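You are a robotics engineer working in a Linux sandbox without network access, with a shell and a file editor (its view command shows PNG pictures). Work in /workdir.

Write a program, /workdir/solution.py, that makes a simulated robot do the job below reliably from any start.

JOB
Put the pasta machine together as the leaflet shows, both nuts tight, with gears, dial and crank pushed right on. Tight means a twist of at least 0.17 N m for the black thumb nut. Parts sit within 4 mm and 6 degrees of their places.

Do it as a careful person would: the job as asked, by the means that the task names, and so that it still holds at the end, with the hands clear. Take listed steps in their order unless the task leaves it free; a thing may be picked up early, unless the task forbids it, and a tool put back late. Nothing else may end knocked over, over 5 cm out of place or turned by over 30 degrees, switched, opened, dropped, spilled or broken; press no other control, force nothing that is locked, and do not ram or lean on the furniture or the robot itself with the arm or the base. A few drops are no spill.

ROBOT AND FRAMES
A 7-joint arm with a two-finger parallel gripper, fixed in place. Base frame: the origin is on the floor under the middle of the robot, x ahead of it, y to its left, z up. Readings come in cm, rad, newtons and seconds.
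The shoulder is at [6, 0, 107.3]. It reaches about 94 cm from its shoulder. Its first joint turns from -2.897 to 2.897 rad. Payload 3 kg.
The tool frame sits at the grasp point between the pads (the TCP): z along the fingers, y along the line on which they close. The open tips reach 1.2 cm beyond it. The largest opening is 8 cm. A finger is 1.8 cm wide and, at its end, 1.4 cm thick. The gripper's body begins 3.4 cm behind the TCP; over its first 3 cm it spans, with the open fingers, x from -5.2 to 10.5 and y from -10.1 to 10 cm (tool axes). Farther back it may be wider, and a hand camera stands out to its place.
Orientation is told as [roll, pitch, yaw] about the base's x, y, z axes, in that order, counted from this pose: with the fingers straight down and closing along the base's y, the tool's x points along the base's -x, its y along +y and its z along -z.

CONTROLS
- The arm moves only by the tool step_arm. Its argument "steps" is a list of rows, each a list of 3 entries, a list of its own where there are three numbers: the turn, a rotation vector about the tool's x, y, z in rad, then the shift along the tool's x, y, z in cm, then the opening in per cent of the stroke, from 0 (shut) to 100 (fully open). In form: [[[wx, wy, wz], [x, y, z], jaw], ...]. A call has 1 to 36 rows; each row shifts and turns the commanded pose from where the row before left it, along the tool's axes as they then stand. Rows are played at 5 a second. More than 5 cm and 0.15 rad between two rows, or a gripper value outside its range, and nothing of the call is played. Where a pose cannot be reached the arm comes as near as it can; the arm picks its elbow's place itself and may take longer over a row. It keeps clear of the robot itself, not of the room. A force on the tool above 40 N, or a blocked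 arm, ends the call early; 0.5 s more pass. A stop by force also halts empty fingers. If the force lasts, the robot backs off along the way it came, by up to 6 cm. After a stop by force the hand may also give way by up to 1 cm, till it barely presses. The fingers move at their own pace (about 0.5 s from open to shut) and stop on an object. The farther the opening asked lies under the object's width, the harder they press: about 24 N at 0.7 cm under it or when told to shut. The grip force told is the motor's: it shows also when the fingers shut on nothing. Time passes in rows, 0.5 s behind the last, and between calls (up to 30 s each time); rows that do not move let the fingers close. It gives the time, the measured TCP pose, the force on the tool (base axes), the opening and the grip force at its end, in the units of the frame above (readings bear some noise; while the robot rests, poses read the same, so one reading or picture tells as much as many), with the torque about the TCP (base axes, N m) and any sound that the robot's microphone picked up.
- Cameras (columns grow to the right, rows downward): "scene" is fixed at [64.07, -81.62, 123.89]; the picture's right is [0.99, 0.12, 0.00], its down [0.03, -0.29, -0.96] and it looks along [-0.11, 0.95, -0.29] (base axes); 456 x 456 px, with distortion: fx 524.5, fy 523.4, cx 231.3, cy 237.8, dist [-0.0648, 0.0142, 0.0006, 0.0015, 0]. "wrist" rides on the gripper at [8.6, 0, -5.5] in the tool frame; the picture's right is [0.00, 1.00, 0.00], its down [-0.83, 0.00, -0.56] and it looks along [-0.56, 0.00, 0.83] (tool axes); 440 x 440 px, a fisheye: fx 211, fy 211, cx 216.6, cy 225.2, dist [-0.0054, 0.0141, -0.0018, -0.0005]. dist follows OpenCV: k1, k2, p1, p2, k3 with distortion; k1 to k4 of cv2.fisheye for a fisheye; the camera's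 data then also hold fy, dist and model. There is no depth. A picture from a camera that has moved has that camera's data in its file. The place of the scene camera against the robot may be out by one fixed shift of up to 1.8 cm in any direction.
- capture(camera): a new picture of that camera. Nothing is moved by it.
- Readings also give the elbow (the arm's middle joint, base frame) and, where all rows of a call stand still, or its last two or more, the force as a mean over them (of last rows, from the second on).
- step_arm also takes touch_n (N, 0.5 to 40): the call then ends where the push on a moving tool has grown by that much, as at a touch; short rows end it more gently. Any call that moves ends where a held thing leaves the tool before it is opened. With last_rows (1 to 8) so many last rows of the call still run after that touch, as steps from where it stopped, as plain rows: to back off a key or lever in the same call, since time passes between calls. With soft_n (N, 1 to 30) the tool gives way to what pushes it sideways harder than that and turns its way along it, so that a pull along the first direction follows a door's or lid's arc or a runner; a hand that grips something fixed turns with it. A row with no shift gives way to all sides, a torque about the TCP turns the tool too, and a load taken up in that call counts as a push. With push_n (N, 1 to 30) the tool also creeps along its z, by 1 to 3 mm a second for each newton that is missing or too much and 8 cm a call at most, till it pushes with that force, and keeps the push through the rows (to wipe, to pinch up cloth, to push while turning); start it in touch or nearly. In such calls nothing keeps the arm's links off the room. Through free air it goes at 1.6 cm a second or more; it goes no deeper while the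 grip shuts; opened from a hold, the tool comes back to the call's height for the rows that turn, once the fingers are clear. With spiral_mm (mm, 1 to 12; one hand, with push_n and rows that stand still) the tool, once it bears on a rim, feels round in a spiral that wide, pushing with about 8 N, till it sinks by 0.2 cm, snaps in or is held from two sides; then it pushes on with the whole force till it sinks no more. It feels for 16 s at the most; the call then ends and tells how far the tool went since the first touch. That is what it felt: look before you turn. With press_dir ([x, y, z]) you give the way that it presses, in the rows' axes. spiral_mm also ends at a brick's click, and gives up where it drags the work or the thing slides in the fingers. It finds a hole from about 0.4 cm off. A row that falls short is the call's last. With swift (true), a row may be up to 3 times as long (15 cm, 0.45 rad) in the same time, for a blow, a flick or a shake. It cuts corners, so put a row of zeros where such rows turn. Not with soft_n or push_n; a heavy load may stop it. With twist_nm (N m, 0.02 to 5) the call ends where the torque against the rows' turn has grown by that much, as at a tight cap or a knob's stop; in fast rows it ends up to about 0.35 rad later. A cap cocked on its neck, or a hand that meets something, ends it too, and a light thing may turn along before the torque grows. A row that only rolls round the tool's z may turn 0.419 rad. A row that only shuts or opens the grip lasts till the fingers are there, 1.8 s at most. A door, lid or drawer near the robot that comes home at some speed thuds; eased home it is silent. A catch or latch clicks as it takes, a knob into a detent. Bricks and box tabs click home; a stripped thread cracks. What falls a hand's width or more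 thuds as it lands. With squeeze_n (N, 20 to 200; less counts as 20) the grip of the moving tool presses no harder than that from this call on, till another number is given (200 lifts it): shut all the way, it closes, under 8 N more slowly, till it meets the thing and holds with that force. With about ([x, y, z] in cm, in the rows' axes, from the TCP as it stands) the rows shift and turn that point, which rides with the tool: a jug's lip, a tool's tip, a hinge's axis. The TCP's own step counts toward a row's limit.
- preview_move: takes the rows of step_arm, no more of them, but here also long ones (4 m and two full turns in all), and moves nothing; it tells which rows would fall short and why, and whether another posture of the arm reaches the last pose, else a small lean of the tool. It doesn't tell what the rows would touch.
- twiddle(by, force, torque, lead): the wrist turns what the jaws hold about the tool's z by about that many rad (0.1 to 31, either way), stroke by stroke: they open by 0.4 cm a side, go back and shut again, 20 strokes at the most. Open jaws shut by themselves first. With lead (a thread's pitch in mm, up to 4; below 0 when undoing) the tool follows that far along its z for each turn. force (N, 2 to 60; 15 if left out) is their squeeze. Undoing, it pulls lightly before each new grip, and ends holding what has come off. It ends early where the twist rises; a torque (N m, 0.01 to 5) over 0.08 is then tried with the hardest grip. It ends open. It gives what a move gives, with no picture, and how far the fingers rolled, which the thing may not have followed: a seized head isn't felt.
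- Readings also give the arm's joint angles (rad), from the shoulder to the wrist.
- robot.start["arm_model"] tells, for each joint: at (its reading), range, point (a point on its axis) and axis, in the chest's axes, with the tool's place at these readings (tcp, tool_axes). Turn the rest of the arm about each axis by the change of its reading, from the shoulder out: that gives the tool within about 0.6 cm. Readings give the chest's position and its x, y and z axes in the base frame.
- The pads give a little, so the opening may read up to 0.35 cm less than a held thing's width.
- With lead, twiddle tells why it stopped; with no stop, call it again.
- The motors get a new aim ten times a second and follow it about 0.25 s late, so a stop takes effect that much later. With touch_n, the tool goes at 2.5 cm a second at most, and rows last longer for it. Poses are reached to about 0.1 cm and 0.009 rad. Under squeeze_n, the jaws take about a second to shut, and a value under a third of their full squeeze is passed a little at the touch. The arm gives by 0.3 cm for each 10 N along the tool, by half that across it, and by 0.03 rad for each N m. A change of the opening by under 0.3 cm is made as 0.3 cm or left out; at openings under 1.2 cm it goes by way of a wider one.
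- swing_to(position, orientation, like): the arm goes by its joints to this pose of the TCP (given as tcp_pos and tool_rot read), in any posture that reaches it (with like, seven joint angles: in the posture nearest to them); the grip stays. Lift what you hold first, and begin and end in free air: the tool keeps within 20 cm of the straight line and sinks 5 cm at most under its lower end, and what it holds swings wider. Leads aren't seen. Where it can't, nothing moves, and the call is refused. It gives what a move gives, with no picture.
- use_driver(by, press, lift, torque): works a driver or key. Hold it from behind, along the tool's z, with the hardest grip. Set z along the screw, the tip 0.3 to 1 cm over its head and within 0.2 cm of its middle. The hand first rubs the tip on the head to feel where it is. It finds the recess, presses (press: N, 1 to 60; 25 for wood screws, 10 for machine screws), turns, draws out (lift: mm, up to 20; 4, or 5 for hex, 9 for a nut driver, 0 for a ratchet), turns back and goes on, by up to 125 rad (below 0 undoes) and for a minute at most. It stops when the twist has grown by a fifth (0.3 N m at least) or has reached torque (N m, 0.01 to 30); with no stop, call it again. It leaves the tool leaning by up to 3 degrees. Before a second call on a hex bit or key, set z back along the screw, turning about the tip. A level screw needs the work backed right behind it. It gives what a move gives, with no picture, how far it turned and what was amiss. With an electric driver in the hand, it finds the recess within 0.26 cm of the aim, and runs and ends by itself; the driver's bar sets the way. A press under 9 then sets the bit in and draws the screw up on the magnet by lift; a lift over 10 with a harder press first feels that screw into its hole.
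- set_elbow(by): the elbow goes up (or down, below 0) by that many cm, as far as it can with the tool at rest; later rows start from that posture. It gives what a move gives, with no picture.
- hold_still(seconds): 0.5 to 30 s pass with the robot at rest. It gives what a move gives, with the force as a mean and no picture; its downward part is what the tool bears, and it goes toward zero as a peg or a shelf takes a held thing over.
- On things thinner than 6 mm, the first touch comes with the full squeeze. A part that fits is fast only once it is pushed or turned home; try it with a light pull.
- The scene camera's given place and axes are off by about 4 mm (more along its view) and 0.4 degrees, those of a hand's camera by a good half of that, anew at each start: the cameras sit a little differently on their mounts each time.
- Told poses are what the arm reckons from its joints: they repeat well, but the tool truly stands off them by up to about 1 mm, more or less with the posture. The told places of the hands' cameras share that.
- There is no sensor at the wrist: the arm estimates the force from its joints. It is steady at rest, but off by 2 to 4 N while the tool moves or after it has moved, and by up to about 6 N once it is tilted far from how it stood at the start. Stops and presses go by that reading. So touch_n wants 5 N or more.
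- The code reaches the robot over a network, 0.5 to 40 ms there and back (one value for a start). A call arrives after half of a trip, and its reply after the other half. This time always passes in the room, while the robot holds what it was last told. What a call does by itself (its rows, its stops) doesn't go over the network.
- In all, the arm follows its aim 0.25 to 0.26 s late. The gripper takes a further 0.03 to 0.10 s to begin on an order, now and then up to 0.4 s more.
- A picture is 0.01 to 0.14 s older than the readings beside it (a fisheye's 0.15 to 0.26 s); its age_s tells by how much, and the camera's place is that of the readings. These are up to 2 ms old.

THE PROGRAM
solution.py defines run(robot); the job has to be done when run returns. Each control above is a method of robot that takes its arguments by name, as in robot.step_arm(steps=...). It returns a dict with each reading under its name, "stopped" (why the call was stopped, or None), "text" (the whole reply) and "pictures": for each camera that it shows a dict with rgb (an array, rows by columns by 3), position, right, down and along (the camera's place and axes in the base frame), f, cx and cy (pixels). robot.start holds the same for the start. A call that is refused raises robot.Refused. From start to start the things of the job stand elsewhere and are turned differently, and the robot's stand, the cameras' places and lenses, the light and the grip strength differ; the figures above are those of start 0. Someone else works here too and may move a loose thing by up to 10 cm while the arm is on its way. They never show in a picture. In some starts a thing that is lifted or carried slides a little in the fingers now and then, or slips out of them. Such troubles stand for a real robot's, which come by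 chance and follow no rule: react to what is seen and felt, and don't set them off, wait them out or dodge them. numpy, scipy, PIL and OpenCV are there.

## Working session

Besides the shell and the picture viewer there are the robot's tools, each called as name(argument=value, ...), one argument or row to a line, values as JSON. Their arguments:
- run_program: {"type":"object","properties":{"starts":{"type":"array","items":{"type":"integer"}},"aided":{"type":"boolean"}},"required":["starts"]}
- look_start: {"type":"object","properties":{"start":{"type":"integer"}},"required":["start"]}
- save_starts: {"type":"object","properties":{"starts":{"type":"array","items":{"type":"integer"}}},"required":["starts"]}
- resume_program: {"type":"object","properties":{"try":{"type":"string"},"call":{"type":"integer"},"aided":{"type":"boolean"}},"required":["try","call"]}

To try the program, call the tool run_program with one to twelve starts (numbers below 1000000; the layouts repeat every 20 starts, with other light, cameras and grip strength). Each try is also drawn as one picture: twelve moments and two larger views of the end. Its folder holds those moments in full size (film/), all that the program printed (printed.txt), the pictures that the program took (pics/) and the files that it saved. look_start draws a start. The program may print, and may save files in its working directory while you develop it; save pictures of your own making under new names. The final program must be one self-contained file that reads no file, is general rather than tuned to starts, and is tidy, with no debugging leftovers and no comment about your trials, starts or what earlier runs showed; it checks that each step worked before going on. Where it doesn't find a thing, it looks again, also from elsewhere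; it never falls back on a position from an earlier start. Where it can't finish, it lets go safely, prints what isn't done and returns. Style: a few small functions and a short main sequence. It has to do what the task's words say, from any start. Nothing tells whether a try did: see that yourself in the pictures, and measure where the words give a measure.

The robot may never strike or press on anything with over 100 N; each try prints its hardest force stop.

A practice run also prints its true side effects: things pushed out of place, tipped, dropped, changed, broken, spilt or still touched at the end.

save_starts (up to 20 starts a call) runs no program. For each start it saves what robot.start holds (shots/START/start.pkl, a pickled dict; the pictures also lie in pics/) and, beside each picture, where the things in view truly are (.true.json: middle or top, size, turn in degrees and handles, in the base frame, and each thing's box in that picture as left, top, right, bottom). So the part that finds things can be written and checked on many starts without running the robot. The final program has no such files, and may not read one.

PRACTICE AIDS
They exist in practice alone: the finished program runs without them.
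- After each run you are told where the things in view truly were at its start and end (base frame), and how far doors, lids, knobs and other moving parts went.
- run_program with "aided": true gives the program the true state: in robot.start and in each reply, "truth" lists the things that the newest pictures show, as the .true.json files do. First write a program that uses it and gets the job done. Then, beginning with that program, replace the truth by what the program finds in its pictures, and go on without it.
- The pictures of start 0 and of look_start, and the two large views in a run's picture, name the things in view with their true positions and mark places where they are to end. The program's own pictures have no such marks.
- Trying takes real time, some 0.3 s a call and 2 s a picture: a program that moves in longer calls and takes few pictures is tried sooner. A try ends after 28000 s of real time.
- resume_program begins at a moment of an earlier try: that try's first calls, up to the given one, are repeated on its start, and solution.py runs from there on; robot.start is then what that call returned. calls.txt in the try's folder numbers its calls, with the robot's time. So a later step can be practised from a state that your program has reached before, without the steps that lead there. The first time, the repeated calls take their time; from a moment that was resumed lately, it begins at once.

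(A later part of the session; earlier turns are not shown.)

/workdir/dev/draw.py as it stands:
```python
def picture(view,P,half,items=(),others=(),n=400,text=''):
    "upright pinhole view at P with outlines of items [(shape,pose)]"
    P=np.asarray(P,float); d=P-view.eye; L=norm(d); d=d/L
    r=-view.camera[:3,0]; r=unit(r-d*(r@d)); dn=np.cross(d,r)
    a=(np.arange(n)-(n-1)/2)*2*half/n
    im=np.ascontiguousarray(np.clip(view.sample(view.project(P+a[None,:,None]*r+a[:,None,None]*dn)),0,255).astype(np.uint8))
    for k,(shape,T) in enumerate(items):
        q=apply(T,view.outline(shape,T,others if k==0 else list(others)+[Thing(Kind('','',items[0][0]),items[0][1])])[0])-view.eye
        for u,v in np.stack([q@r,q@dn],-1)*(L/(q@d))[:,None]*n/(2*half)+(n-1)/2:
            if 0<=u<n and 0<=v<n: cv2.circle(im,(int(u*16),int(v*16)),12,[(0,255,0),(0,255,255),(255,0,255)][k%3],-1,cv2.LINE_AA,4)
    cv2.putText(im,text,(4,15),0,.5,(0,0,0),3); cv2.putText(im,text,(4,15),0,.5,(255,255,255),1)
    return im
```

```bash
cd /workdir; cat src/f_plan.py src/g_steps.py
```

```text
# ---------------------------------------------------------------- choosing grips

TIGHT = 0.07    # the least free space that the hand may have
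LEAD = 2.3      # how far short of sliding in a part is first held for a look


@dataclass(eq=False)
class Grip:
    tool: np.ndarray    # the tool's pose in the part's frame
    width: float
    cost: float


@dataclass
class Plan:
    grip: Grip
    start: np.ndarray   # the part's pose now, or a twin of it
    end: np.ndarray     # the part's pose when let go
    room: float         # the free space round the fingers at the start


def gripper(tool, width):
    return Thing(Kind("hand", "", hand(round(width, 1))), tool)


@lru_cache(None)
def grips(kind):
    """All ways to pinch a part without touching the rest of it."""
    found, part = [], Thing(kind, pose())
    for (point, across, width), spin, flip, bite in product(kind.pinches, spun(Y), HALF_TURN, (0.9, 0.6, 0.4)):
        tool = turn(tipping(Y, across), point) @ spin @ flip @ pose(Z * (bite - 1.2))
        unusual = 0.05 * norm(np.subtract(point, kind.pinches[0][0])) + 0.3 * (width != kind.pinches[0][2])
        if overlap(gripper(tool, width + 0.3), part) < -TIGHT:
            found.append(Grip(tool, width, unusual + 1.2 * (0.9 - bite) ** 2))
    return found


def effort(tools):
    """How awkward tool poses are for the arm; endless where it can't take them or the camera would hang too low."""
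    place, x, z = tools[..., :3, 3] - SHOULDER, tools[..., :3, 0], tools[..., :3, 2]
    outward = unit(place * (1, 1, 0))
    ahead = unit(outward - z * dot(outward, z)[..., None])
    wrist = place - 20.7 * z - 8.8 * ahead
    stretch, span = norm(wrist, axis=-1), norm(wrist[..., :2], axis=-1)
    dip = np.arctan2(-wrist[..., 2], span) + np.arccos(np.clip((stretch + 478 / stretch) / 78.6, -1, 1)) - 0.21
    bend = -np.sin(dip) * dot(z, outward) - np.cos(dip) * z[..., 2]
    roll = (np.arctan2(dot(np.cross(ahead, x), z), -dot(ahead, x)) + 0.75 * np.pi) % (2 * np.pi) - np.pi
    sideways, lean = abs(dot(z, np.cross(Z, outward))), np.arccos(np.clip(-z[..., 2], -1, 1))
    margin = np.min([(71.5 - stretch) / 6, (span - 18) / 10, (bend + 0.05 + 0.4 * sideways) / 0.3,
                     (2.8 - abs(roll) - 0.5 * sideways) / 0.6], 0)
    sighted = tools[..., 2, :3] @ MOUNT[:3, 3] > -2.6
    return np.where((margin > 0) & (lean < 1.15) & sighted, lean ** 2 + 0.6 * np.maximum(0, 1 - margin) ** 2, np.inf)


def headroom(tools, width, floor):
    """How far the opened hand stays over the floor with its fingers, and over the boards with the rest."""
    corners = hand(round(width + 0.6, 1)).corners
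    heights = tools[..., 2, :3] @ corners.T + tools[..., 2, 3:]
    return (heights - np.where(corners[:, 2] > -1, floor - 0.1, BOARD)).min(-1)


def room(tool, width, way, obstacles, floor):
    """The least free space round the opened hand at a pose, as it draws back, and along a way."""
    least = min(1, headroom(tool, width, floor))
    near = [other for other in obstacles if norm(other.place - tool[:3, 3]) < other.shape.radius + 18]
    for shift, other in product((0 * Z, -1.5 * tool[:3, 2], way / 2, way, -4 * tool[:3, 2]), near):
        if least > TIGHT:
            least = min(least, -overlap(gripper(pose(shift) @ tool, width + 0.6), other))
    return least


def cheapest(estimates, actual):
    """The lowest actual cost with its details, trying only options whose low estimate could win."""
    lowest = (np.inf,)
    for number in np.argsort(estimates):
        if estimates[number] >= lowest[0]:
            break
        lowest = min(lowest, actual(number), key=lambda option: option[0])
    return lowest


def roomiest(grip, places, efforts, way, obstacles, floor):
    """Of the part's poses the one that is best to reach with a grip, with its cost and free space."""
    def actual(number):
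        free = room(places[number] @ grip.tool, grip.width, way, obstacles, floor)
        return efforts[number] + (0.05 / free - 0.05 if free > TIGHT else np.inf), places[number], free
    return cheapest(efforts, actual)


def plan(part, ends, fees, way, obstacles):
    """The best grip that can both take the part and leave it at one of the end poses, or None."""
    options = grips(part.kind)
    starts, ends, floor = part.pose @ np.array(part.kind.twins), np.array(ends), min(BOARD, part.bottom)
    held = np.array([grip.tool for grip in options])[:, None]
    under_start, under_end = (np.array([headroom(places @ grip.tool, grip.width, height) for grip in options])
                              for places, height in ((starts, floor), (ends, TABLE)))
    taking = np.where(under_start > TIGHT, effort(starts @ held) + 0.4 * (under_start + floor < BOARD + 0.1), np.inf)
    within_reach = effort(pose(way + LEAD * unit(way)) @ ends @ held) < np.inf
    leaving = np.where((under_end > TIGHT) & within_reach, effort(ends @ held) + fees, np.inf)

    def actual(number):
        grip = options[number]
        take = roomiest(grip, starts, taking[number], 3 * Z, obstacles, floor)
        leave = roomiest(grip, ends, leaving[number], way, obstacles, TABLE) if take[0] < np.inf else take
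        return (grip.cost + take[0] + leave[0], Plan(grip, take[1], leave[1], take[2])) if leave[0] < np.inf else leave

    choice = cheapest(taking.min(1) + leaving.min(1) + [grip.cost for grip in options], actual)
    return choice[1] if choice[0] < np.inf else None


def pusher(point, direction, gap, obstacles):
    """The best pose of the nearly shut hand whose tips touch a point from a direction, or None."""
    tips = box(0.9, gap / 2 + 1.4, [1.2])
    slant, side = tipping(-Z, direction), unit(np.cross(direction, Z + 0.01 * X))
    level = turn(Z * np.arctan2(side[1], side[0]))
    tools = []
    for share, sway, roll in product((0.17, 0.33, 0.5, 0.67), (0, -0.3, 0.3), spun(Z, 90)):
        tool = turn(slant * share) @ turn(np.cross(side, Z) * sway) @ level @ roll @ DOWN
        corners = apply(tool, tips)
        leading = corners[corners @ direction > (corners @ direction).max() - 0.01].mean(0)
        tools.append(pose(point - leading + 0.4 * (tool[:3, 2] - direction * (tool[:3, 2] @ direction))) @ tool)
    efforts = effort(np.array(tools))

    def actual(number):
        free = room(tools[number], gap - 0.6, -2 * direction, obstacles, TABLE)
        return efforts[number] + (0.05 / free if free > TIGHT else np.inf), tools[number]

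    choice = cheapest(efforts, actual)
    return choice[1] if choice[0] < np.inf else None


# ---------------------------------------------------------------- the leaflet's steps

@dataclass
class Step:
    kind: Kind
    seat: tuple                     # where the part belongs in the frame
    way: np.ndarray                 # from where it is let go to just clear of what it slides into
    drops: tuple = (0 * X,)         # where it may be let go, from its seat; fingers push it the rest of the way
    shove: tuple = ()               # the point of it that they push on, and the direction
    gap: float = 0                  # their opening, to pass a shaft
    slack: float = 0.3              # how far short of there a light push may leave it


def shaft_step(kind, x, y, back):
    """A part that is pushed onto a roller's shaft by its back."""
    out = np.sign(x) * X
    return Step(kind, (x, y, 7.42), 2.9 * out, [short * out for short in (0, 0.5, 1, 1.55)], (back * X, -out), 1.2, 0.5)


STEPS = [
    Step(CATCHER, (0, 0, 1.2), 4.2 * Z, [-3.6 * Y], ((0, -5.6, 1.6), Y), slack=0.6),
    Step(WIPER, (0, 1.8, 4.9), 1.6 * Z), Step(WIPER, (0, -1.8, 4.9), 1.6 * Z),
    Step(LOWER, (-7.8, 0, 6.25), 5.3 * Z), Step(LOWER, (7.8, 0, 6.25), 5.3 * Z),
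    Step(ROLLER, (0, -1.35, 7.42), 1.4 * Z), Step(ROLLER, (0, 1.35, 7.42), 1.4 * Z, [0 * Z, 0.55 * Z, 0.85 * Z]),
    Step(UPPER, (-7.8, 0, 8.75), 2.8 * Z), Step(UPPER, (7.8, 0, 8.75), 2.8 * Z),
    Step(COVER, (0, 0, 10.31), 2.4 * Z),
    *(Step(NUT, stud + 11.3 * Z, 1.9 * Z, shove=(0.8 * Z, -Z), slack=0.9) for stud in STUDS),
    Step(HOPPER, (0, 0, 11.7), 1.1 * Z),
    shaft_step(GEAR, 9.55, 1.35, 1.1), shaft_step(GEAR, 9.55, -1.35, 1.1),
    shaft_step(DIAL, -10.07, 1.35, -1.4), shaft_step(CRANK, -12.5, -1.35, 0.1),
]
```

```bash
cd /workdir; cat src/h_job.py
```

```text
# ---------------------------------------------------------------- looking round

def viewpoint(eye, heading, pitch=0):
    """The tool pose that puts the camera at the eye, as nearly as the arm's reach allows."""
    attitude = turn(Z * heading) @ turn(Y * pitch) @ DOWN
    values = polar(pose(eye - apply(attitude, MOUNT[:3, 3])) @ attitude)
    values[0], values[3] = np.clip(values[0], 32 + 21 * max(0, -values[5]), 74), np.clip(values[3], -1.8, 3.4)
    return cartesian(values)


def bearing(place):
    return np.arctan2(*(place - SHOULDER)[1::-1])


class Bench:
    """What is known of the things on the table."""

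    def __init__(self, robot):
        self.arm = Arm(robot)
        self.frame, self.level, self.tours = None, TABLE, 0
        self.mounted, self.loose, self.stands, self.leaflet = [], [], [], []
        self.homes = []     # the parts as they lay when taken from the table
        self.spots = []     # bare places on the table
        self.misses = []    # the kinds and places that were reached for in vain

    def others(self, *parts):
        return [thing for thing in [self.frame, *self.mounted, *self.loose] if thing not in parts]

    def obstacles(self, part):
        return self.others(part) + self.stands + self.leaflet

    def known(self, kind, *parts):
        """The things that a part of a kind can't lie in; what is laid out on a board may come very near the leaflet."""
        return self.others(*parts) + [Thing(sheet.kind, sheet.pose @ pose(2 * Y * (kind in LAID_OUT))) for sheet in self.leaflet]

    def glance(self, eye, heading, pitch=0):
        self.arm.opening = 8
        self.arm.travel(viewpoint(eye, heading, pitch))
        return self.arm.look()

    def frame_glance(self, eye, heading, pitch=0):
        return self.glance(apply(self.frame.pose, eye), rotvec(self.frame.pose)[2] + heading * DEGREE, pitch)

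    def frame_views(self, x):
        return [self.frame_glance((x, -12, 22.5), 90), self.frame_glance((x + np.copysign(8, x), 0, 22.5), 90)]

    def sight_frame(self):
        """Looks round till it sees the frame. Returns its rough place."""
        views = [self.arm.look()]
        for heading in (0, 0.9, -0.9, 0.45, -0.45, None):
            for frame in search(FRAME, Chart(views, SHOULDER + 30 * X, 65), [], 0 * X):
                return frame.place
            if heading is not None:
                views.append(self.glance(apply(turn(Z * heading, SHOULDER), (32, 0, 5)), heading))
        raise Setback("the frame is not in sight")

    def seek_frame(self, place):
        """Finds the frame near a place, its front toward the robot. Returns its pose and the views."""
        outward = unit((place - SHOULDER) * (1, 1, 0))
        views = [self.glance(place + 32 * Z - back * outward, bearing(place)) for back in (16, 4)]
        for frame in search(FRAME, Chart(views, place, 24), [], 0 * X):
            heading = rotvec(frame.pose)[2] + np.pi * (frame.pose[:3, 1] @ outward < 0)
            return turn(Z * heading, np.r_[frame.place[:2], self.level]), views
        raise Setback("the frame is not in sight")

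    def find_frame(self):
        """Finds the frame, and on it the camera's true mount."""
        place, views = self.seek_frame(self.sight_frame())
        self.frame = Thing(FRAME, place)
        views += [self.frame_glance((-3, -1, 25), 20, 0.35), self.frame_glance((0, -16, 21), 90, -0.45),
                  self.frame_glance((3, 0, 25), 180, 0.35)]
        results = [calibrate(place @ pose((x, y, 0)), views) for x, y in ((0, 0), (0.5, 0.5), (-0.5, -0.5))]
        scores, place, mount = max(results, key=lambda result: sum(result[0]))
        if min(scores) < max(0.35, 0.7 * max(scores)):
            raise Setback("the frame has moved")
        self.frame.pose, self.arm.mount, self.level = place, mount, place[2, 3]

    def shift_frame(self, place):
        for thing in [*self.mounted, self.frame]:
            thing.pose = place @ inv(self.frame.pose) @ thing.pose

    def refit_frame(self, views, *hiding):
        frame = Thing(FRAME, turn(Z * rotvec(self.frame.pose)[2], np.r_[self.frame.place[:2], self.level]))
        refit(frame, views, self.mounted + list(hiding), [0.1, 0.1, 0.01, 1e-4, 1e-4, 0.01], [0.4, 0.4, 0, 0, 0, 0.04])
        self.frame.score = frame.score
        if frame.score < 0.35:
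            raise Setback("the frame is not where it was")
        self.shift_frame(frame.pose)

    def check_frame(self):
        """Makes sure of the frame's place, and follows it if it has been moved."""
        try:
            self.refit_frame(self.frame_views(0))
        except Setback:
            self.shift_frame(self.seek_frame(self.frame.place)[0])
            self.refit_frame(self.frame_views(0))

    def doubt(self, part):
        """How often a part has been reached for in vain at this place."""
        return sum(kind is part.kind and norm(place - part.place) < 2 for kind, place in self.misses)

    def search_frame(self, kind, views, others):
        """Good matches for a kind in or on the frame."""
        charts = [Chart(views, self.frame.place, 16, TABLE + height) for height in (2, 4.5, 7.5, 10)]
        return [thing for chart in charts for thing in search(kind, chart, others, self.frame.pose[:3, 0], enough=0)
                if thing.score > 0.55]

    def tour(self):
        """Looks the table over, each time from other places. Returns the chart."""
        places = [(x, -20) for x in (0, -21, -42)] + [(x, 3) for x in (-42, -21, 0, 21, 42)] + [(42, -20), (21, -20)]
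        aside, ahead = [(0, 0), (10, -9), (-10, 6), (5, -4)][self.tours % 4]
        views = [self.frame_glance((x + aside, y + ahead, 28 - 4 * bool(self.tours)), 90) for x, y in places]
        self.tours += 1
        return Chart(views, self.frame.place, 60)

    def take_stock(self, chart):
        """Finds all the parts, the leaflet and the bare places in a chart."""
        self.loose, self.leaflet = [], []
        for stock in (LAID_OUT, STREWN):
            for kind, count in stock.items():
                self.loose += search(kind, chart, self.others() + self.leaflet, self.frame.pose[:3, 0], count, enough=count)
            self.leaflet = self.leaflet or find_leaflet(chart, self.frame, self.loose)
        self.stands = [Thing(Kind(f"{part.kind.name} stand", "", Solid(*part.kind.fixture)), part.pose)
                       for part in self.loose if part.kind.fixture]
        self.spots = find_spots(Chart(chart.views, self.frame.place, 60, TABLE - 1.6), self.others())

    def survey(self):
        self.take_stock(self.tour())

    def seek(self, kind):
        """Looks anew for the loose parts of a kind; places where they were reached for in vain count less."""
        chart, self.loose = self.tour(), [part for part in self.loose if part.kind is not kind]
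        wanted = {**LAID_OUT, **STREWN}[kind] - sum(part.kind is kind for part in self.mounted)
        others = self.known(kind)
        found = search(kind, chart, others, self.frame.pose[:3, 0], wanted + bool(self.misses), enough=wanted)
        if sum(part.score > 0.6 and not self.doubt(part) for part in found) < wanted:
            found += self.search_frame(kind, chart.views, others)
        for part in sorted(found, key=lambda part: 0.12 * self.doubt(part) - part.score):
            if wanted and apart(part, self.loose):
                self.loose.append(part)
                wanted -= 1

    def locate(self, part):
        """Looks closely for a part round where it was last seen. Returns the views."""
        heading, others = bearing(part.place), self.known(part.kind, part)
        views = [self.glance(apply(turn(Z * heading, part.place * (1, 1, 0)), (back, side, TABLE + 22.5)), heading)
                 for back, side in ((-13, -7), (-3, 7))]
        found = search(part.kind, Chart(views, part.place, 13 + part.shape.radius), others, self.frame.pose[:3, 0],
                       hints=[part.pose])
        if norm(part.place[:2] - self.frame.place[:2]) < 16 and not any(thing.score > 0.6 for thing in found):
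            found += self.search_frame(part.kind, views, others)
        if not found or best(found).score < 0.45:
            self.loose.remove(part)
            raise Setback(f"the {part.kind.name} is not where it was")
        part.pose, part.score = levelled(best(found)), best(found).score
        return views

    def inspect(self, part, step):
        """Looks closely at a part on the frame; on a shaft it can only slide and spin. Returns the views."""
        views, local = self.frame_views(step.seat[0]), inv(self.frame.pose) @ part.pose
        self.refit_frame(views, part)
        self.measure_seat(part, step, local, views)
        return views

    def measure_seat(self, part, step, local, views):
        others, free = self.others(part), np.ones(6)
        if step.gap:
            local = turn(tipping(local[:3, 0], X), (local[0, 3], *step.seat[1:])) @ pose(rotation=local[:3, :3])
            free = np.r_[X, X * (part.kind is CRANK)]
        part.pose = self.frame.pose @ local
        if part.kind is CRANK:
            starts = [part.pose @ pose(back * X) @ spin for back in (0, -0.5) for spin in spun(X, 10)]
            part.pose = max((fit(part.shape, start, views, others, [0.2, 0.1, 0.1, 0.2, 0.02, 0.02]) for start in starts),
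                            key=lambda result: result[1])[0]
        refit(part, views, others, [0.1] * 3 + [0.01] * 3, free * np.repeat([0.4, 0.5 / part.shape.radius], 3),
              pose(part.place, self.frame.pose[:3, :3]))
        part.score *= min(1, 0.3 + 2 * tint(part, views, others))

    def offset(self, part, step):
        """How far a part is from its seat, in the frame's axes."""
        return apply(inv(self.frame.pose), part.place) - step.seat
```

```bash
cd /workdir; cat src/i_work.py src/z_main.py
```

```text
# ---------------------------------------------------------------- the work

ATTEMPTS = 8


class Fitter(Bench):
    """Takes the parts and mounts them."""

    held = None     # the part in the fingers
    grip = None
    hold = None     # its pose in the tool frame

    def plan_seat(self, part, step, obstacles=None):
        spins = spun(X) if part.kind is CRANK else part.kind.twins
        ends = [self.frame.pose @ pose(step.seat + drop) @ spin for drop in step.drops for spin in spins]
        fees = np.repeat(norm(step.drops, axis=1), len(spins))
        return plan(part, ends, fees, self.frame.pose[:3, :3] @ step.way, obstacles or self.obstacles(part))

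    def berths(self, part):
        """Free poses in which a part may be put down, and a fee for each: the more upright, the less.

        The hand can't turn a part by a full quarter on the table, so it may let go of it a little aslant.
        """
        def free(place, things, gap):
            return all(overlap(Thing(kind, pose(lift * Z) @ place), thing) < -gap for thing in things for lift in (0, 1.5, 3))

        kind, obstacles = part.kind, self.obstacles(part)
        options = [(home.pose @ twin, 0.0) for home in self.homes for twin in kind.twins if home.kind is kind
                   and home.tilt < 0.3 and norm(home.place - part.place) > 2 and free(home.pose, self.others(part), -0.1)]
        slants = (0, -0.262, 0.262) if part.tilt > 0.5 else (0,)
        for spot, up, heading in product(self.spots * (kind is not WIPER), kind.ups, np.arange(8) * np.pi / 4):
            level = Thing(kind, resting(kind, up, heading, spot))
            if level.tilt < part.tilt + 0.5 and free(level.pose, obstacles, 0.4):
                options += [(resting(kind, apply(turn(Y * slant), up), heading, spot), 0.5 + 2 * level.tilt + abs(slant))
                            for slant in slants]
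        return map(np.array, zip(*options or [(part.pose, np.inf)]))

    def plan_detour(self, part, step):
        """A plan to put a part down more upright, or where it can next be set more upright or be mounted."""
        (ends, fees), obstacles, tried = self.berths(part), self.obstacles(part), []
        while len(tried) < 24 and (detour := plan(part, ends, fees, 3 * Z, obstacles)):
            moved = Thing(part.kind, detour.end)
            if (moved.tilt < part.tilt - 0.5 or self.plan_seat(moved, step, obstacles)
                    or plan(moved, ends, np.where(fees < 2 * moved.tilt, 0, np.inf), 3 * Z, obstacles)):
                return detour
            fees[(ends == detour.end).all((1, 2))] = np.inf
            tried.append(detour)
        return tried[len(self.homes) % len(tried)] if tried else None

    def take(self, part, plan, views):
        """Grips a part as planned and lifts it."""
        arm, grip, others = self.arm, plan.grip, self.others(part)
        arm.opening = min(8, grip.width + 0.6 + min(1.4, 2 * max(0, plan.room - 0.3)))
        arm.travel(plan.start @ grip.tool @ pose(-4 * Z))
        view = arm.look()
        part.pose, _ = fit(part.shape, plan.start, [*views, view], others, [0.15] * 3 + [0.02] * 3, 0.3)
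        faded = tint(part, [view], others) < 0.5 * tint(part, views, others)
        if faded and fit(part.shape, part.pose, [view], others, [0.01] * 6, 0.2)[1] < 0.45:
            raise Setback(f"the {part.kind.name} has moved")
        self.grip = grip
        arm.feel(part.pose @ grip.tool @ pose(-1.2 * Z))
        if arm.reply["stopped"] or arm.feel(part.pose @ grip.tool, stride=0.7) > 1.2:
            raise Setback("something is in the way")
        if arm.reply["stopped"]:
            arm.shift(0.1 * Z)
        arm.jaws(0)
        if not max(0.12, grip.width - 0.45) < arm.width < grip.width + 0.25:
            raise Setback(f"the {part.kind.name} is not in the fingers")
        arm.least = max(0.06, grip.width - 0.8)
        miss = inv(arm.tool) @ part.pose @ grip.tool
        self.held, self.hold = part, turn(rotvec(miss) * Y, miss[:3, 3] * (X + Z)) @ inv(grip.tool)
        if part.bottom < BOARD + 1.5 and norm(part.place - self.frame.place) > 12:
            self.homes.append(Thing(part.kind, part.pose))
        self.misses.clear()
        arm.shift(3 * Z)

    def carry(self, place):
        groups = [group for group in ([self.frame, *self.mounted], self.leaflet) if group]
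        hulls = [Solid(np.vstack([apply(thing.pose, thing.shape.corners) for thing in group]), spacing=9) for group in groups]
        self.arm.travel(place @ inv(self.hold), apply(self.hold, self.held.shape.skin), hulls)

    def measure_hold(self):
        """Measures how the part sits in the fingers. Returns the view."""
        part, view = self.held, self.arm.look()
        part.pose = self.arm.tool @ self.hold
        roll = 0.03 if part.kind is CRANK else 0.003
        refit(part, [view], self.others(part), [0.05, 0.02, 0.05, roll, 0.002, 0.003], [0.3, 0, 0.3, 0, 0.07, 0],
              self.arm.tool)
        if part.score > 0.33:
            self.hold = inv(self.arm.tool) @ part.pose
        return view

    def track(self, views):
        """Takes one more picture, and measures the held part and the frame, which the part may come to hide."""
        views.append(self.measure_hold())
        if self.held.score < 0.33 and len(views) == 1:
            raise Setback(f"the {self.held.kind.name} does not sit in the fingers as it should")
        with suppress(*[Setback] * (len(views) > 1)):
            self.refit_frame(views[-2:], self.held)

    def holding_at(self, spot):
        """The tool pose that brings the held part to a pose in the frame."""
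        return self.frame.pose @ spot @ inv(self.hold)

    def lacking(self, end, out):
        return ((inv(self.frame.pose) @ self.arm.tool @ self.hold)[:3, 3] - end[:3, 3]) @ out

    def insert(self, end, step):
        """Carries the held part to the frame and slides it in. The cover hides the frame, so it is first held aside."""
        arm, out, end = self.arm, unit(step.way), inv(self.frame.pose) @ end
        short = (end[:3, 3] - step.seat) @ out
        entry = pose(step.way - short * out) @ end
        goal = pose((0 if short > 0.3 else -0.4) * out) @ end
        lookout = pose(LEAD * out - 8 * Y * (step.kind is COVER)) @ entry
        self.carry(self.frame.pose @ lookout)
        for number in range(3):
            views = []
            for _ in range(2):
                self.track(views)
                arm.reach(self.holding_at(entry))
            aside = pose(X * np.sign(step.seat[0]) * (step.kind is LOWER) * (0.1 + 0.06 * number))
            arm.ease(self.holding_at(aside @ goal), [self.holding_at(aside @ pose(-2.5 * out) @ entry)] * (step.kind is LOWER))
            if self.lacking(end, out) > step.slack:
                arm.grope(self.frame.pose[:3, :3] @ -out)
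            if self.lacking(end, out) < step.slack:
                return
            arm.shift(self.frame.pose[:3, :3] @ out * (norm(step.way) + 1 - short - self.lacking(end, out)))
            arm.reach(self.holding_at(lookout))
        raise Setback(f"the {step.kind.name} does not go in")

    def let_go(self):
        self.held.pose, self.held, self.arm.least = self.arm.tool @ self.hold, None, 0
        self.arm.jaws(min(8, self.grip.width + 0.7))
        self.arm.feel(self.arm.aim @ pose(-4 * Z))

    def put_down(self, end):
        self.carry(pose(3 * Z) @ end)
        self.measure_hold()
        self.arm.reach(pose(1.5 * Z) @ end @ inv(self.hold))
        self.arm.ease(pose(-0.4 * Z) @ end @ inv(self.hold))
        self.let_go()

    def stand_up(self, wiper, views):
        """Sets a flat wiper on its edge: lets it tip off the side of a stand, and squeezes it against that."""
        arm, obstacles = self.arm, self.obstacles(wiper)
        rails = [stand.pose @ spin for stand in self.stands if stand.kind.name == "wiper stand" for spin in HALF_TURN]
        options = [(rail, rail @ pose((x, 0.95, 0.25)) @ spin @ DOWN) for rail, x, spin in product(rails, (0, -3, 3), HALF_TURN)]
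        for rail, tool in sorted(options, key=lambda option: effort(option[1]) + 0.1 * norm(option[1] - option[0])):
            ends = [rail @ pose((0, 1.15, -0.05)) @ spin @ turn(X * np.pi / 2) for spin in HALF_TURN]
            free = effort(tool) < np.inf and room(tool, 3.3, 3 * Z, obstacles, TABLE) > TIGHT
            if detour := free and plan(wiper, ends, 0, 3 * Z, obstacles):
                self.take(wiper, detour, views)
                self.put_down(detour.end)
                arm.opening = 3.9
                arm.travel(tool)
                for arm.opening in (3.5, 3.1, 2.7, 2.3, 1.8, 2.6):
                    arm.follow([pose(rail[:3, 1] * (arm.opening - 3.9) / 2) @ tool] * 2)
                return arm.shift(3 * Z)
        raise Setback("the wiper can't be set on its edge")

    def push(self, part, step):
        """Pushes a part home with the finger tips."""
        arm, gap = self.arm, step.gap
        point, direction = apply(self.frame.pose, np.add(step.seat, step.shove[0])), self.frame.pose[:3, :3] @ step.shove[1]
        tool = pusher(point, direction, gap, [thing for thing in self.obstacles(part) if thing.kind is not part.kind])
        if tool is None:
            raise Setback(f"there is no room to push the {part.kind.name}")
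        travel = (apply(self.frame.pose, step.seat) - part.place) @ direction
        start = pose(-(travel + 1.2) * direction) @ tool
        arm.opening = gap
        arm.travel(start @ pose(-3 * Z))
        arm.reach(start)
        arm.ease(pose((0.4 if gap else 0.05) * direction) @ tool)
        if gap and (tool - arm.tool)[:3, 3] @ direction > 0.5:
            arm.grope(direction)
        part.pose = pose(direction * min(travel, travel + (arm.tool - tool)[:3, 3] @ direction)) @ part.pose
        arm.shift(-1.5 * direction)

    def tighten(self, nut):
        """Screws a nut down its stud till it is felt to be tight, and gives it a last, firmer twist."""
        arm = self.arm
        start = cartesian(np.r_[polar(pose(np.r_[nut.place[:2], self.level + 12.4]) @ DOWN)[:3], 0.8, 0, 0, 0])
        arm.opening = 3.6
        arm.travel(start)
        for _ in range(8):
            if arm.screw(12.5, 0.2):
                arm.screw(2, 0.3)
                nut.pose = pose(np.r_[nut.place[:2], self.level + 11.3])
                return arm.shift(3 * Z)
            if arm.width < 2.5:
                nut.score = 0
                break
            arm.follow([cartesian(np.r_[polar(start)[:3], polar(arm.tool)[3], 0, 0, 0])])
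        raise Setback("the thumb nut does not get tight")

    def settle(self, part, step):
        """Checks whether a part is seated, and screws or pushes it on where that is the way.

        A nut is always screwed on, and the crank, which swings when it is let go, is always pushed.
        """
        pending = part.kind in (NUT, CRANK)
        for _ in range(4):
            self.inspect(part, step)
            off = self.offset(part, step)
            short, across = (-off @ step.shove[1], norm(np.cross(off, step.shove[1]))) if step.shove else (0, norm(off))
            if part.score < 0.35 or across > (0.7 if step.shove else 0.35):
                return False
            if -0.45 < short < 0.27 and across < 0.5 and not pending:
                return True
            if part.kind is NUT:
                self.tighten(part)
            else:
                self.push(part, step)
            pending = False

    def choose(self, step):
        """The loose part for a step: the one that is at its seat already, or else the nearest that can be taken."""
        if len(self.misses) % 3 == 2 or not any(part.kind is step.kind for part in self.loose):
            self.seek(step.kind)
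        parts = [part for part in self.loose if part.kind is step.kind]
        if not parts:
            raise Setback(f"the {step.kind.name} is not in sight")
        distances = {part: norm(self.offset(part, step)) for part in parts}
        return min(parts, key=lambda part: (distances[part] > 8, self.doubt(part), not self.plan_seat(part, step), distances[part]))

    def fetch(self, part, step):
        """Takes up the part for a step, first setting it down elsewhere as often as needed. Returns where it is to go."""
        for _ in range(4):
            on_frame = norm(self.offset(part, step)) < 4.5 and part.score > 0.45
            views = self.inspect(part, step) if on_frame else self.locate(part)
            self.misses.append((part.kind, part.place))
            if direct := self.plan_seat(part, step):
                self.take(part, direct, views)
                return direct.end
            if part.kind is WIPER and part.tilt > 0.5:
                self.stand_up(part, views)
            elif detour := self.plan_detour(part, step):
                self.take(part, detour, views)
                self.put_down(detour.end)
            else:
                break
        raise Setback(f"the {part.kind.name} can't be gripped as it lies")

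    def install(self, step):
        """Carries out a step. A part that was lost over its seat is first looked for there."""
        part = self.choose(step)
        if not part.score and not step.shove and norm(self.offset(part, step)[:2]) < 8:
            part.pose = self.frame.pose @ pose(step.seat)
        elif not part.score:
            self.locate(part)
        if norm(self.offset(part, step)) > 4.5 or not self.settle(part, step):
            self.insert(self.fetch(part, step), step)
            self.let_go()
            if not self.settle(part, step):
                raise Setback(f"the {part.kind.name} is not seated")
        part.pose = pose(apply(self.frame.pose, step.seat), part.pose[:3, :3])
        self.loose.remove(part)
        self.mounted.append(part)

    def review(self, step):
        """Checks a mounted part again, and mounts it anew if it has come off."""
        for part in [part for part in self.mounted if part.kind is step.kind and norm(self.offset(part, step)) < 1]:
            self.mounted.remove(part)
            self.loose.append(part)
        self.install(step)

    def free_hand(self):
        """Puts down what is in the fingers, or notes where it was lost, and draws back."""
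        arm, part = self.arm, self.held
        if part and not arm.least:
            part.pose, part.score, self.held = arm.tool @ self.hold, 0, None
        elif part:
            part.pose = arm.tool @ self.hold
            ends, fees = self.berths(part)
            ends, fees = np.vstack([ends @ twin for twin in part.kind.twins]), np.tile(fees, len(part.kind.twins))
            place = roomiest(self.grip, ends, effort(ends @ self.grip.tool) + fees, 3 * Z, self.obstacles(part), TABLE)
            self.put_down(place[1] if place[0] < np.inf else pose(self.spots[0] - np.r_[part.place[:2], part.bottom]) @ part.pose)
        arm.jaws(min(8, arm.width + 0.7))
        arm.feel(arm.aim @ pose(-4 * Z))

    def attempt(self, action):
        """Tries an action, clearing up after each setback. Returns whether it worked."""
        for number in range(ATTEMPTS):
            try:
                if number:
                    self.free_hand()
                if number and self.tours:
                    self.check_frame()
                action()
                return True
            except (Setback, self.arm.robot.Refused) as setback:
                print(f"Setback: {setback}")
                if self.grip:
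                    self.grip.cost += 0.1
        return False

    def withdraw(self):
        """Ends with empty fingers, well clear of the machine."""
        for _ in range(3):
            with suppress(Setback, self.arm.robot.Refused):
                self.free_hand()
                break
        self.arm.shift(8 * Z)


def run(robot):
    fitter = Fitter(robot)
    tasks = [("finding the frame", fitter.find_frame), ("finding the parts", fitter.survey)]
    tasks += [(f"mounting the {step.kind.name}", partial(fitter.install, step)) for step in STEPS]
    tasks += [(f"checking the {step.kind.name}", partial(fitter.review, step)) for step in STEPS[-5:]]
    while tasks and fitter.attempt(tasks[0][1]):
        tasks.pop(0)
    fitter.withdraw()
    print("Not done: " + ", ".join(name for name, _ in tasks) if tasks else "The pasta machine is put together.")
```

```bash
cd /workdir; ls -t dev | head -20; cat dev/lib.py; cat dev/hooks.py; cat dev/x2.py; cat dev/ed.py
```

```text
t43.py
t42.py
t41.py
t40.py
t39.py
t38.py
t37.py
t36.py
src_033
t35.py
t34.py
t33.py
t32.py
t31.py
t30.py
drops.sh
story.sh
y1.py
t29.py
build.sh
import glob,pickle,time,sys
for _f in sorted(glob.glob('/workdir/src/[a-y]_*.py')): exec(compile(open(_f).read(),_f,'exec'))
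np.set_printoptions(suppress=True,precision=3,linewidth=170)
def sheet(ims,cols,out='/workdir/v/a.png'):
    ims=list(ims)
    while len(ims)%cols: ims.append(ims[0]*0)
    cv2.imwrite(out,np.vstack([np.hstack(ims[j:j+cols]) for j in range(0,len(ims),cols)])[...,::-1])
exec(open('/workdir/dev/draw.py').read())
KINDS={'pasta machine frame':FRAME,'flour catcher':CATCHER,'roller wiper':WIPER,'pasta roller':ROLLER,'roller cover':COVER,'feed hopper':HOPPER,'brass gear':GEAR,'thickness dial':DIAL,'pasta crank':CRANK,'lower bearing':LOWER,'upper bearing':UPPER}
def truth_things(T):
    out=[]
    for t in T:
        k=KINDS.get(t['name'])
        if k is None: continue
        yaw=t['yaw']+{ROLLER:90,GEAR:180,DIAL:180,CRANK:90}.get(k,0)
        P=turn(Z*yaw*DEGREE,t['centre'])@pose({FRAME:(0,0,-6.1),CATCHER:(0,.3,-1.3),CRANK:(0,-2.4,0)}.get(k,(0,0,0)))
        th=Thing(k,P); th.tilt=t['tilt']; out.append(th)
    return out
def why(p,ends,way,obs,F,steepest=1.15):
    import collections
    floor=min(BOARD,apply(p.pose,p.shape.corners)[:,2].min())
    for label,places,w,fl in (('take',p.pose@np.array(p.kind.twins),3*Z,floor),('leave',np.array(ends),way,TABLE)):
        rows=[]
        for gi,g in enumerate(grips(p.kind)):
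            for P in places:
                T=P@g.tool; lean=np.degrees(np.arccos(np.clip(-T[2,2],-1,1)))
                if lean<62: rows.append((lean+g.cost*30,gi,T,g))
        rows.sort(key=lambda r:r[0]); out=[]
        for c,gi,T,g in rows[:why.n]:
            e=effort(T); L=inv(F)@T; worst=min([(room(T,g.width,w,[o],fl-9),o.kind.name[:5]) for o in obs]+[(room(T,g.width,w,[],fl),'floor')])
            out.append('g%d l%s c%s e%.1f %.2f %s'%(gi,np.degrees(np.arcsin(-L[:2,2])).round().astype(int),L[:2,0].round().astype(int),e,*worst))
        print('   ',label,'; '.join(out))
why.n=8
def load_views(run):
    D=pickle.load(open(run+'/views.pkl','rb'))
    return {n:View(p,w,D['mount']) for n,p,w,t in D['views']},{n:t for n,p,w,t in D['views']},D
ALLK={k.name:k for k in [FRAME,*LAID_OUT,*STREWN]}
def load_state(run,tag):
    S=pickle.load(open(run+'/states.pkl','rb'))[tag]
    dec=lambda e:Thing(ALLK[e[0]] if e[2] is None else Kind(e[0],'',Solid(*e[2],spacing=.5)),e[1])
    b=Fitter.__new__(Fitter); b.homes=[dec(e) for e in S.get("homes",[])]; b.spots=S.get("spots",[]); b.level=S.get("level"); b.surveys=1; b.frame=Thing(FRAME,S['frame']); b.mounted,b.loose,b.fixed=([dec(e) for e in S[k]] for k in ('mounted','loose','fixed'))
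    b.stands=[t for t in b.fixed if t.kind.name.endswith('stand')]; b.leaflet=[t for t in b.fixed if not t.kind.name.endswith('stand')]; b.misses=[]
    return b
from scipy.spatial import cKDTree
def dimfit(build,params,groups,free=None,iters=8,spread=(.3,.3,.3,.01,.01,.03),prior=.15,reach0=3):
    "groups: [views,pose,others]; refines params (dict) and poses"
    names=list(free or params); P=dict(params); spread=np.array(spread)
    starts=[g[1].copy() for g in groups]
    for it in range(iters):
        S=build(**P); tree=cKDTree(np.hstack([S.edges[0],abs(S.edges[1])*3,(S.edges[2]+S.edges[3])*.3])); D=[]
        for n in names:
            S2=build(**{**P,n:P[n]+.004}); t2=cKDTree(np.hstack([S2.edges[0],abs(S2.edges[1])*3,(S2.edges[2]+S2.edges[3])*.3]))
            d=S2.edges[0][t2.query(tree.data)[1]]-S.edges[0]; d-=S.edges[1]*dot(d,S.edges[1])[:,None]; d[norm(d,axis=1)>.012]=0; D.append(d/.004)
        D=np.array(D); pt=cKDTree(S.edges[0]); N=len(names)+6*len(groups); H=np.zeros((N,N)); g=np.zeros(N); k=len(names); W=[]
        for gi,(views,T,others) in enumerate(groups):
            idx=np.r_[0:k,k+6*gi:k+6*gi+6]
            for v,o in outlines(views,S,T,others):
                pts=apply(T,o[0]); off,sl,w=v.edges(pts,o[1]@T[:3,:3].T,max(1.5,reach0*(1-it/(iters-2)))); sl_l=sl@T[:3,:3]
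                J=np.hstack([(D[:,pt.query(o[0])[1]]*sl_l).sum(-1).T,sl_l,np.cross(o[0],sl_l)])
                H[np.ix_(idx,idx)]+=J.T*w@J/3; g[idx]+=J.T*w@off/3; W.append(w.mean())
            M=inv(starts[gi])@T; H[idx[k:],idx[k:]]+=spread**-2; g[idx[k:]]-=np.r_[M[:3,3],rotvec(M)]/spread**2
        H[range(k),range(k)]+=prior**-2; g[:k]-=np.array([P[n]-params[n] for n in names])/prior**2
        x=np.linalg.solve(H,g)
        for n,d in zip(names,x): P[n]+=d
        for gi,G in enumerate(groups): s=x[k+6*gi:k+6*gi+6]; G[1]=G[1]@turn(s[3:],s[:3])
    sd=np.sqrt(np.diag(inv(H)))
    print(' '.join('%s=%.3f(%.3f)'%(n,P[n],s) for n,s in zip(names,sd)),'w %.3f'%np.mean(W)); return P
def allstates(run): return pickle.load(open(run+'/states.pkl','rb'))
def topview(b,run=None,out=None,half=55,extra=()):
    "chart of the first survey with known things drawn"
    V,T,D=load_views(run); S=allstates(run); n0=S[min(S)]['call']; views=[V[n] for n in sorted(V) if n<n0][-10:]
    ch=Chart(views,b.frame.place,half,TABLE-1.2); im=np.ascontiguousarray(sum(w[...,None]*v.sample(p) for v,p,w in zip(ch.views,ch.pixels,ch.weights)).clip(0,255).astype(np.uint8))
    px=lambda P:((np.asarray(P)[...,:2]-ch.grid[0,0,:2])/CELL).astype(np.int32)
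    for t in b.others()+b.fixed+list(extra):
        for pc in t.shape.pieces: cv2.polylines(im,[cv2.convexHull(px(apply(t.pose,pc)))],True,(0,255,0) if t not in b.fixed else (255,0,255),1)
    for i,s in enumerate(b.spots): cv2.putText(im,str(i),tuple(map(int,px(s)+(-4,-4))),0,.4,(0,0,255),1,bottomLeftOrigin=True)
    return im[::-1]
import json
def load_pics(run):
    "views from a run's saved pictures (nominal mount)"
    out={}
    for f in sorted(glob.glob(run+'/pics/*_wrist.json')):
        p=json.load(open(f)); p['rgb']=cv2.imread(f[:-4]+'png')[...,::-1]; out[int(f.split('/')[-1].split('_')[0])]=p
    return out
import pickle,time,traceback
np.set_printoptions(suppress=True,precision=2,linewidth=200)
LOG=open('log.txt','w'); NCALL=[0]; VIEWS=[]; PICS=[]
def log(*a): print(*a,file=LOG,flush=True)
class Spy:
    def __init__(s,r): s.r=r; s.start=r.start; s.Refused=r.Refused; s.truth=r.start.get('truth')
    def __getattr__(s,n):
        def call(**k):
            d=getattr(s.r,n)(**k); NCALL[0]+=1
            if d.get('truth'): s.truth=d['truth']
            if n=='capture': VIEWS.append((NCALL[0],{a:b for a,b in d['pictures']['wrist'].items()},s.width,d.get('truth')))
            elif n=='step_arm':
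                s.width=d['width']; snd=[x for x in d['text'].split('\n') if 'sound' in x.lower() or 'heard' in x.lower()]
                log('   %d t%.0f'%(NCALL[0],d['clock']),len(k['steps']),k.get('touch_n','spiral' if 'spiral_mm' in k else ''),np.array(d['tcp_pos']),'F',np.array(d['contact_force']),'w',d['width'],d['grasp_force'],(d['stopped'] or '')[:70],*snd,'q',np.array(d['joint angles']),*[x[:260] for x in d['text'].split('\n') if 'short' in x])
            elif n=='hold_still': s.width=d['width']
            else: s.width=d.get('width',s.width); log('   %d t%.0f'%(NCALL[0],d['clock']),n,np.array(d['tcp_pos']),np.array(k.get('position',0)),d['stopped'],'q',np.array(d['joint angles']))
            return d
        return call
    width=8
def wrap(cls,name,after):
    f=getattr(cls,name)
    def g(self,*a,**k):
        r=f(self,*a,**k); after(self,r,*a,**k); return r
    setattr(cls,name,g)
def ang(M): return np.degrees(rotvec(M)).round(1)
def snap(view,P,half,items,others,text): PICS.append(picture(view,P,half,items,others,320,'%d %s'%(NCALL[0],text)))
LAST=[None]
wrap(Arm,'look',lambda s,r:LAST.__setitem__(0,r))
def _track(s,r,views):
    part=s.held
    L=inv(s.frame.pose)@part.pose
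    log(' track',part.kind.name,L[:3,3],tilt(part,L),'hold',s.hold[:3,3],'frame',s.frame.place,'sc %.2f %.2f'%(part.score,s.frame.score))
    snap(LAST[0],part.place,part.shape.radius*.8+2.5,[(part.shape,part.pose),(FRAME.shape,s.frame.pose)],s.mounted,'track')
wrap(Fitter,'track',_track)
def _loc(s,r,part):
    log(' locate',part.kind.name,part.place,'sc %.2f'%part.score,'tilt',np.degrees(np.arccos(part.pose[2,2].clip(-1,1))).round())
    snap(r[-1],part.place,part.shape.radius+1.5,[(part.shape,part.pose)],[],'locate')
wrap(Bench,'locate',_loc)
def _plan(s,r,part,step,o=None):
    if o: return
    if r is None: return log(' plan NONE',part.kind.name)
    a,L=r.start@r.grip.tool,inv(s.frame.pose)@r.end@r.grip.tool
    log(' plan',part.kind.name,'w',r.grip.width,'tcp in part',r.grip.tool[:3,3],'picktilt %.0f room %.2f'%(np.degrees(np.arccos(min(1,-a[2,2]))),r.room),'lean',np.degrees(np.arcsin(-L[:2,2])).round(),'cam',L[:2,0].round(),'end',(inv(s.frame.pose)@r.end)[:3,3])
wrap(Fitter,'plan_seat',_plan)
wrap(Bench,'survey',lambda s,r:log(' survey',[(t.kind.name[:5],round(float(t.score),2)) for t in s.loose],len(s.leaflet)))
wrap(Bench,'find_frame',lambda s,r:log(' frame',s.frame.place,ang(s.frame.pose),'D',(inv(MOUNT)@s.arm.mount)[:3,3]))
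def dump(bench):
    for i in range(0,len(PICS),20):
        ims=PICS[i:i+20]; ims+=[ims[0]*0]*(-len(ims)%5)
        cv2.imwrite('sheet%d.jpg'%(i//20),np.vstack([np.hstack(ims[j:j+5]) for j in range(0,len(ims),5)])[...,::-1])
    pickle.dump(dict(views=VIEWS,mount=bench.arm.mount,frame=bench.frame and bench.frame.pose),open('views.pkl','wb'))
ALLK={k.name:k for k in [FRAME,*LAID_OUT,*STREWN]}
def checkpoint(b,tag):
    b.arm.read(b.arm.robot.hold_still(seconds=0.5))
    enc=lambda t:(t.kind.name,t.pose,None if t.kind.name in ALLK else t.shape.pieces)
    STATES[tag]=dict(call=NCALL[0],frame=b.frame.pose,mounted=[enc(t) for t in b.mounted],loose=[enc(t) for t in b.loose],fixed=[enc(t) for t in b.stands+b.leaflet],mount=b.arm.mount,bias=b.arm.bias,opening=b.arm.opening,level=b.level,homes=[enc(t) for t in b.homes],spots=b.spots,surveys=b.tours)
    pickle.dump(STATES,open('states.pkl','wb')); log('CHECKPOINT',tag,NCALL[0])
STATES={}
def restore(b,S):
    dec=lambda e:Thing(ALLK[e[0]] if e[2] is None else Kind(e[0],'',Solid(*e[2],spacing=.5)),e[1])
    b.frame=Thing(FRAME,S['frame']); b.mounted,b.loose,fx=([dec(e) for e in S[k]] for k in ('mounted','loose','fixed')); b.stands=[t for t in fx if t.kind.name.endswith('stand')]; b.leaflet=[t for t in fx if not t.kind.name.endswith('stand')]
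    b.arm.mount,b.arm.bias,b.arm.opening=S['mount'],S['bias'],S['opening']; b.arm.read(b.arm.robot.start); NCALL[0]=S['call']; b.level=S.get('level',74.5); b.homes=[dec(e) for e in S.get('homes',[])]; b.spots=S.get('spots',[]); b.tours=S.get('surveys',1)
def truth(b,name):
    T=b.arm.robot.truth or []; f=[t for t in T if t['name']=='pasta machine frame']
    if not f: return ''
    F=turn(Z*f[0]['yaw']*DEGREE,f[0]['centre'])@pose((0,0,-6.1))
    if F[:3,0]@b.frame.pose[:3,0]<0: F=F@turn(Z*np.pi)
    return 'TRUE frame %s %s | '%(f[0]['centre'][:2],f[0]['yaw'])+'; '.join('%s y%.0f t%s'%(apply(inv(F),t['centre']).round(2),t['yaw']-f[0]['yaw'],t['tilt']) for t in T if (name if name=='pasta roller' else name.split()[-1]) in t['name'] and norm(apply(inv(F),t['centre']))<19)

def tilt(part,L): return min((ang(L@t) for t in part.kind.twins),key=norm)
def _insp(s,r,part,step):
    log(' INSPECT',part.kind.name,'off',s.offset(part,step),tilt(part,inv(s.frame.pose)@part.pose),'sc %.2f %.2f'%(part.score,s.frame.score),s.frame.place,truth(s,part.kind.name))
    snap(LAST[0],part.place,part.shape.radius*.8+2.5,[(part.shape,part.pose)],s.others(part),'inspect')
wrap(Bench,'inspect',_insp)
wrap(Fitter,'lacking',lambda s,r,*a:log(' lacking %.2f'%r))
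MISS=[]
def _read(s,r,reply,aim=None):
    if aim is not None and not r: MISS.append(np.r_[s.tool[:3,3]-aim[:3,3],ang(s.tool@inv(aim))])
wrap(Arm,'read',_read)

_init=Setback.__init__
def _sb(self,*a):
    _init(self,*a); log(' SETBACK',*a)
    if LAST[0] is not None: PICS.append(cv2.putText(cv2.resize(LAST[0].rgb.astype(np.uint8),(320,320)),'%d SETBACK'%NCALL[0],(4,15),0,.5,(255,255,0),1))
Setback.__init__=_sb
wrap(Fitter,'put_down',lambda s,r,end:log(' put_down',end[:3,3],'up',end[2,:3]))
ATTEMPTS=5

wrap(Bench,'seek',lambda s,r,kind:log(' seek',[(t.place,round(float(t.score),2)) for t in s.loose if t.kind is kind]))
def _det(s,r,part,step):
    if r is None: return log(' detour NONE')
    lean=lambda T:np.degrees(np.arccos(min(1,-T[2,2])))
    log(' detour w',r.grip.width,'tilt %.0f->%.0f lean %.0f->%.0f'%(np.degrees(part.tilt),np.degrees(Thing(part.kind,r.end).tilt),lean(r.start@r.grip.tool),lean(r.end@r.grip.tool)),r.end[:3,3])
wrap(Fitter,'plan_detour',_det)
wrap(Arm,'screw',lambda s,r,a,t:log(' TWIST %s%s'%(t,'+' if r else '-'),s.width,[x for x in s.reply['text'].split('\n') if x.split(':')[0] in ('fingers rolled','stopped')]))
def run(robot):
    b=Fitter(Spy(robot)); first=0
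    try:
        if 'RESUME' in globals(): first=RESUME[0]; restore(b,RESUME[1])
        else: assert b.attempt(b.find_frame) and b.attempt(b.survey)
        for i,step in list(enumerate(STEPS+STEPS[-5:]))[first:]:
            checkpoint(b,i); log('STEP',i,step.kind.name,'real %.0f cpu %.0f'%(time.time()-T0,time.process_time()))
            assert b.attempt(partial(b.install if i<17 else b.review,step))
        b.withdraw(); log('DONE'); print('DONE')
    except Exception: log(traceback.format_exc()[-600:]); print(traceback.format_exc()[-100:])
    dump(b)
T0=time.time()
def sub(f,a,b,n=1):
    f='/workdir/src/'+f if '/' not in f else f
    s=open(f).read(); assert a in s,(f,a); open(f,'w').write(s.replace(a,b,n))
def between(f,a,b,new):
    f='/workdir/src/'+f if '/' not in f else f
    s=open(f).read(); i=s.index(a); j=s.index(b,i) if b else len(s); open(f,'w').write(s[:i]+new+s[j:])
```

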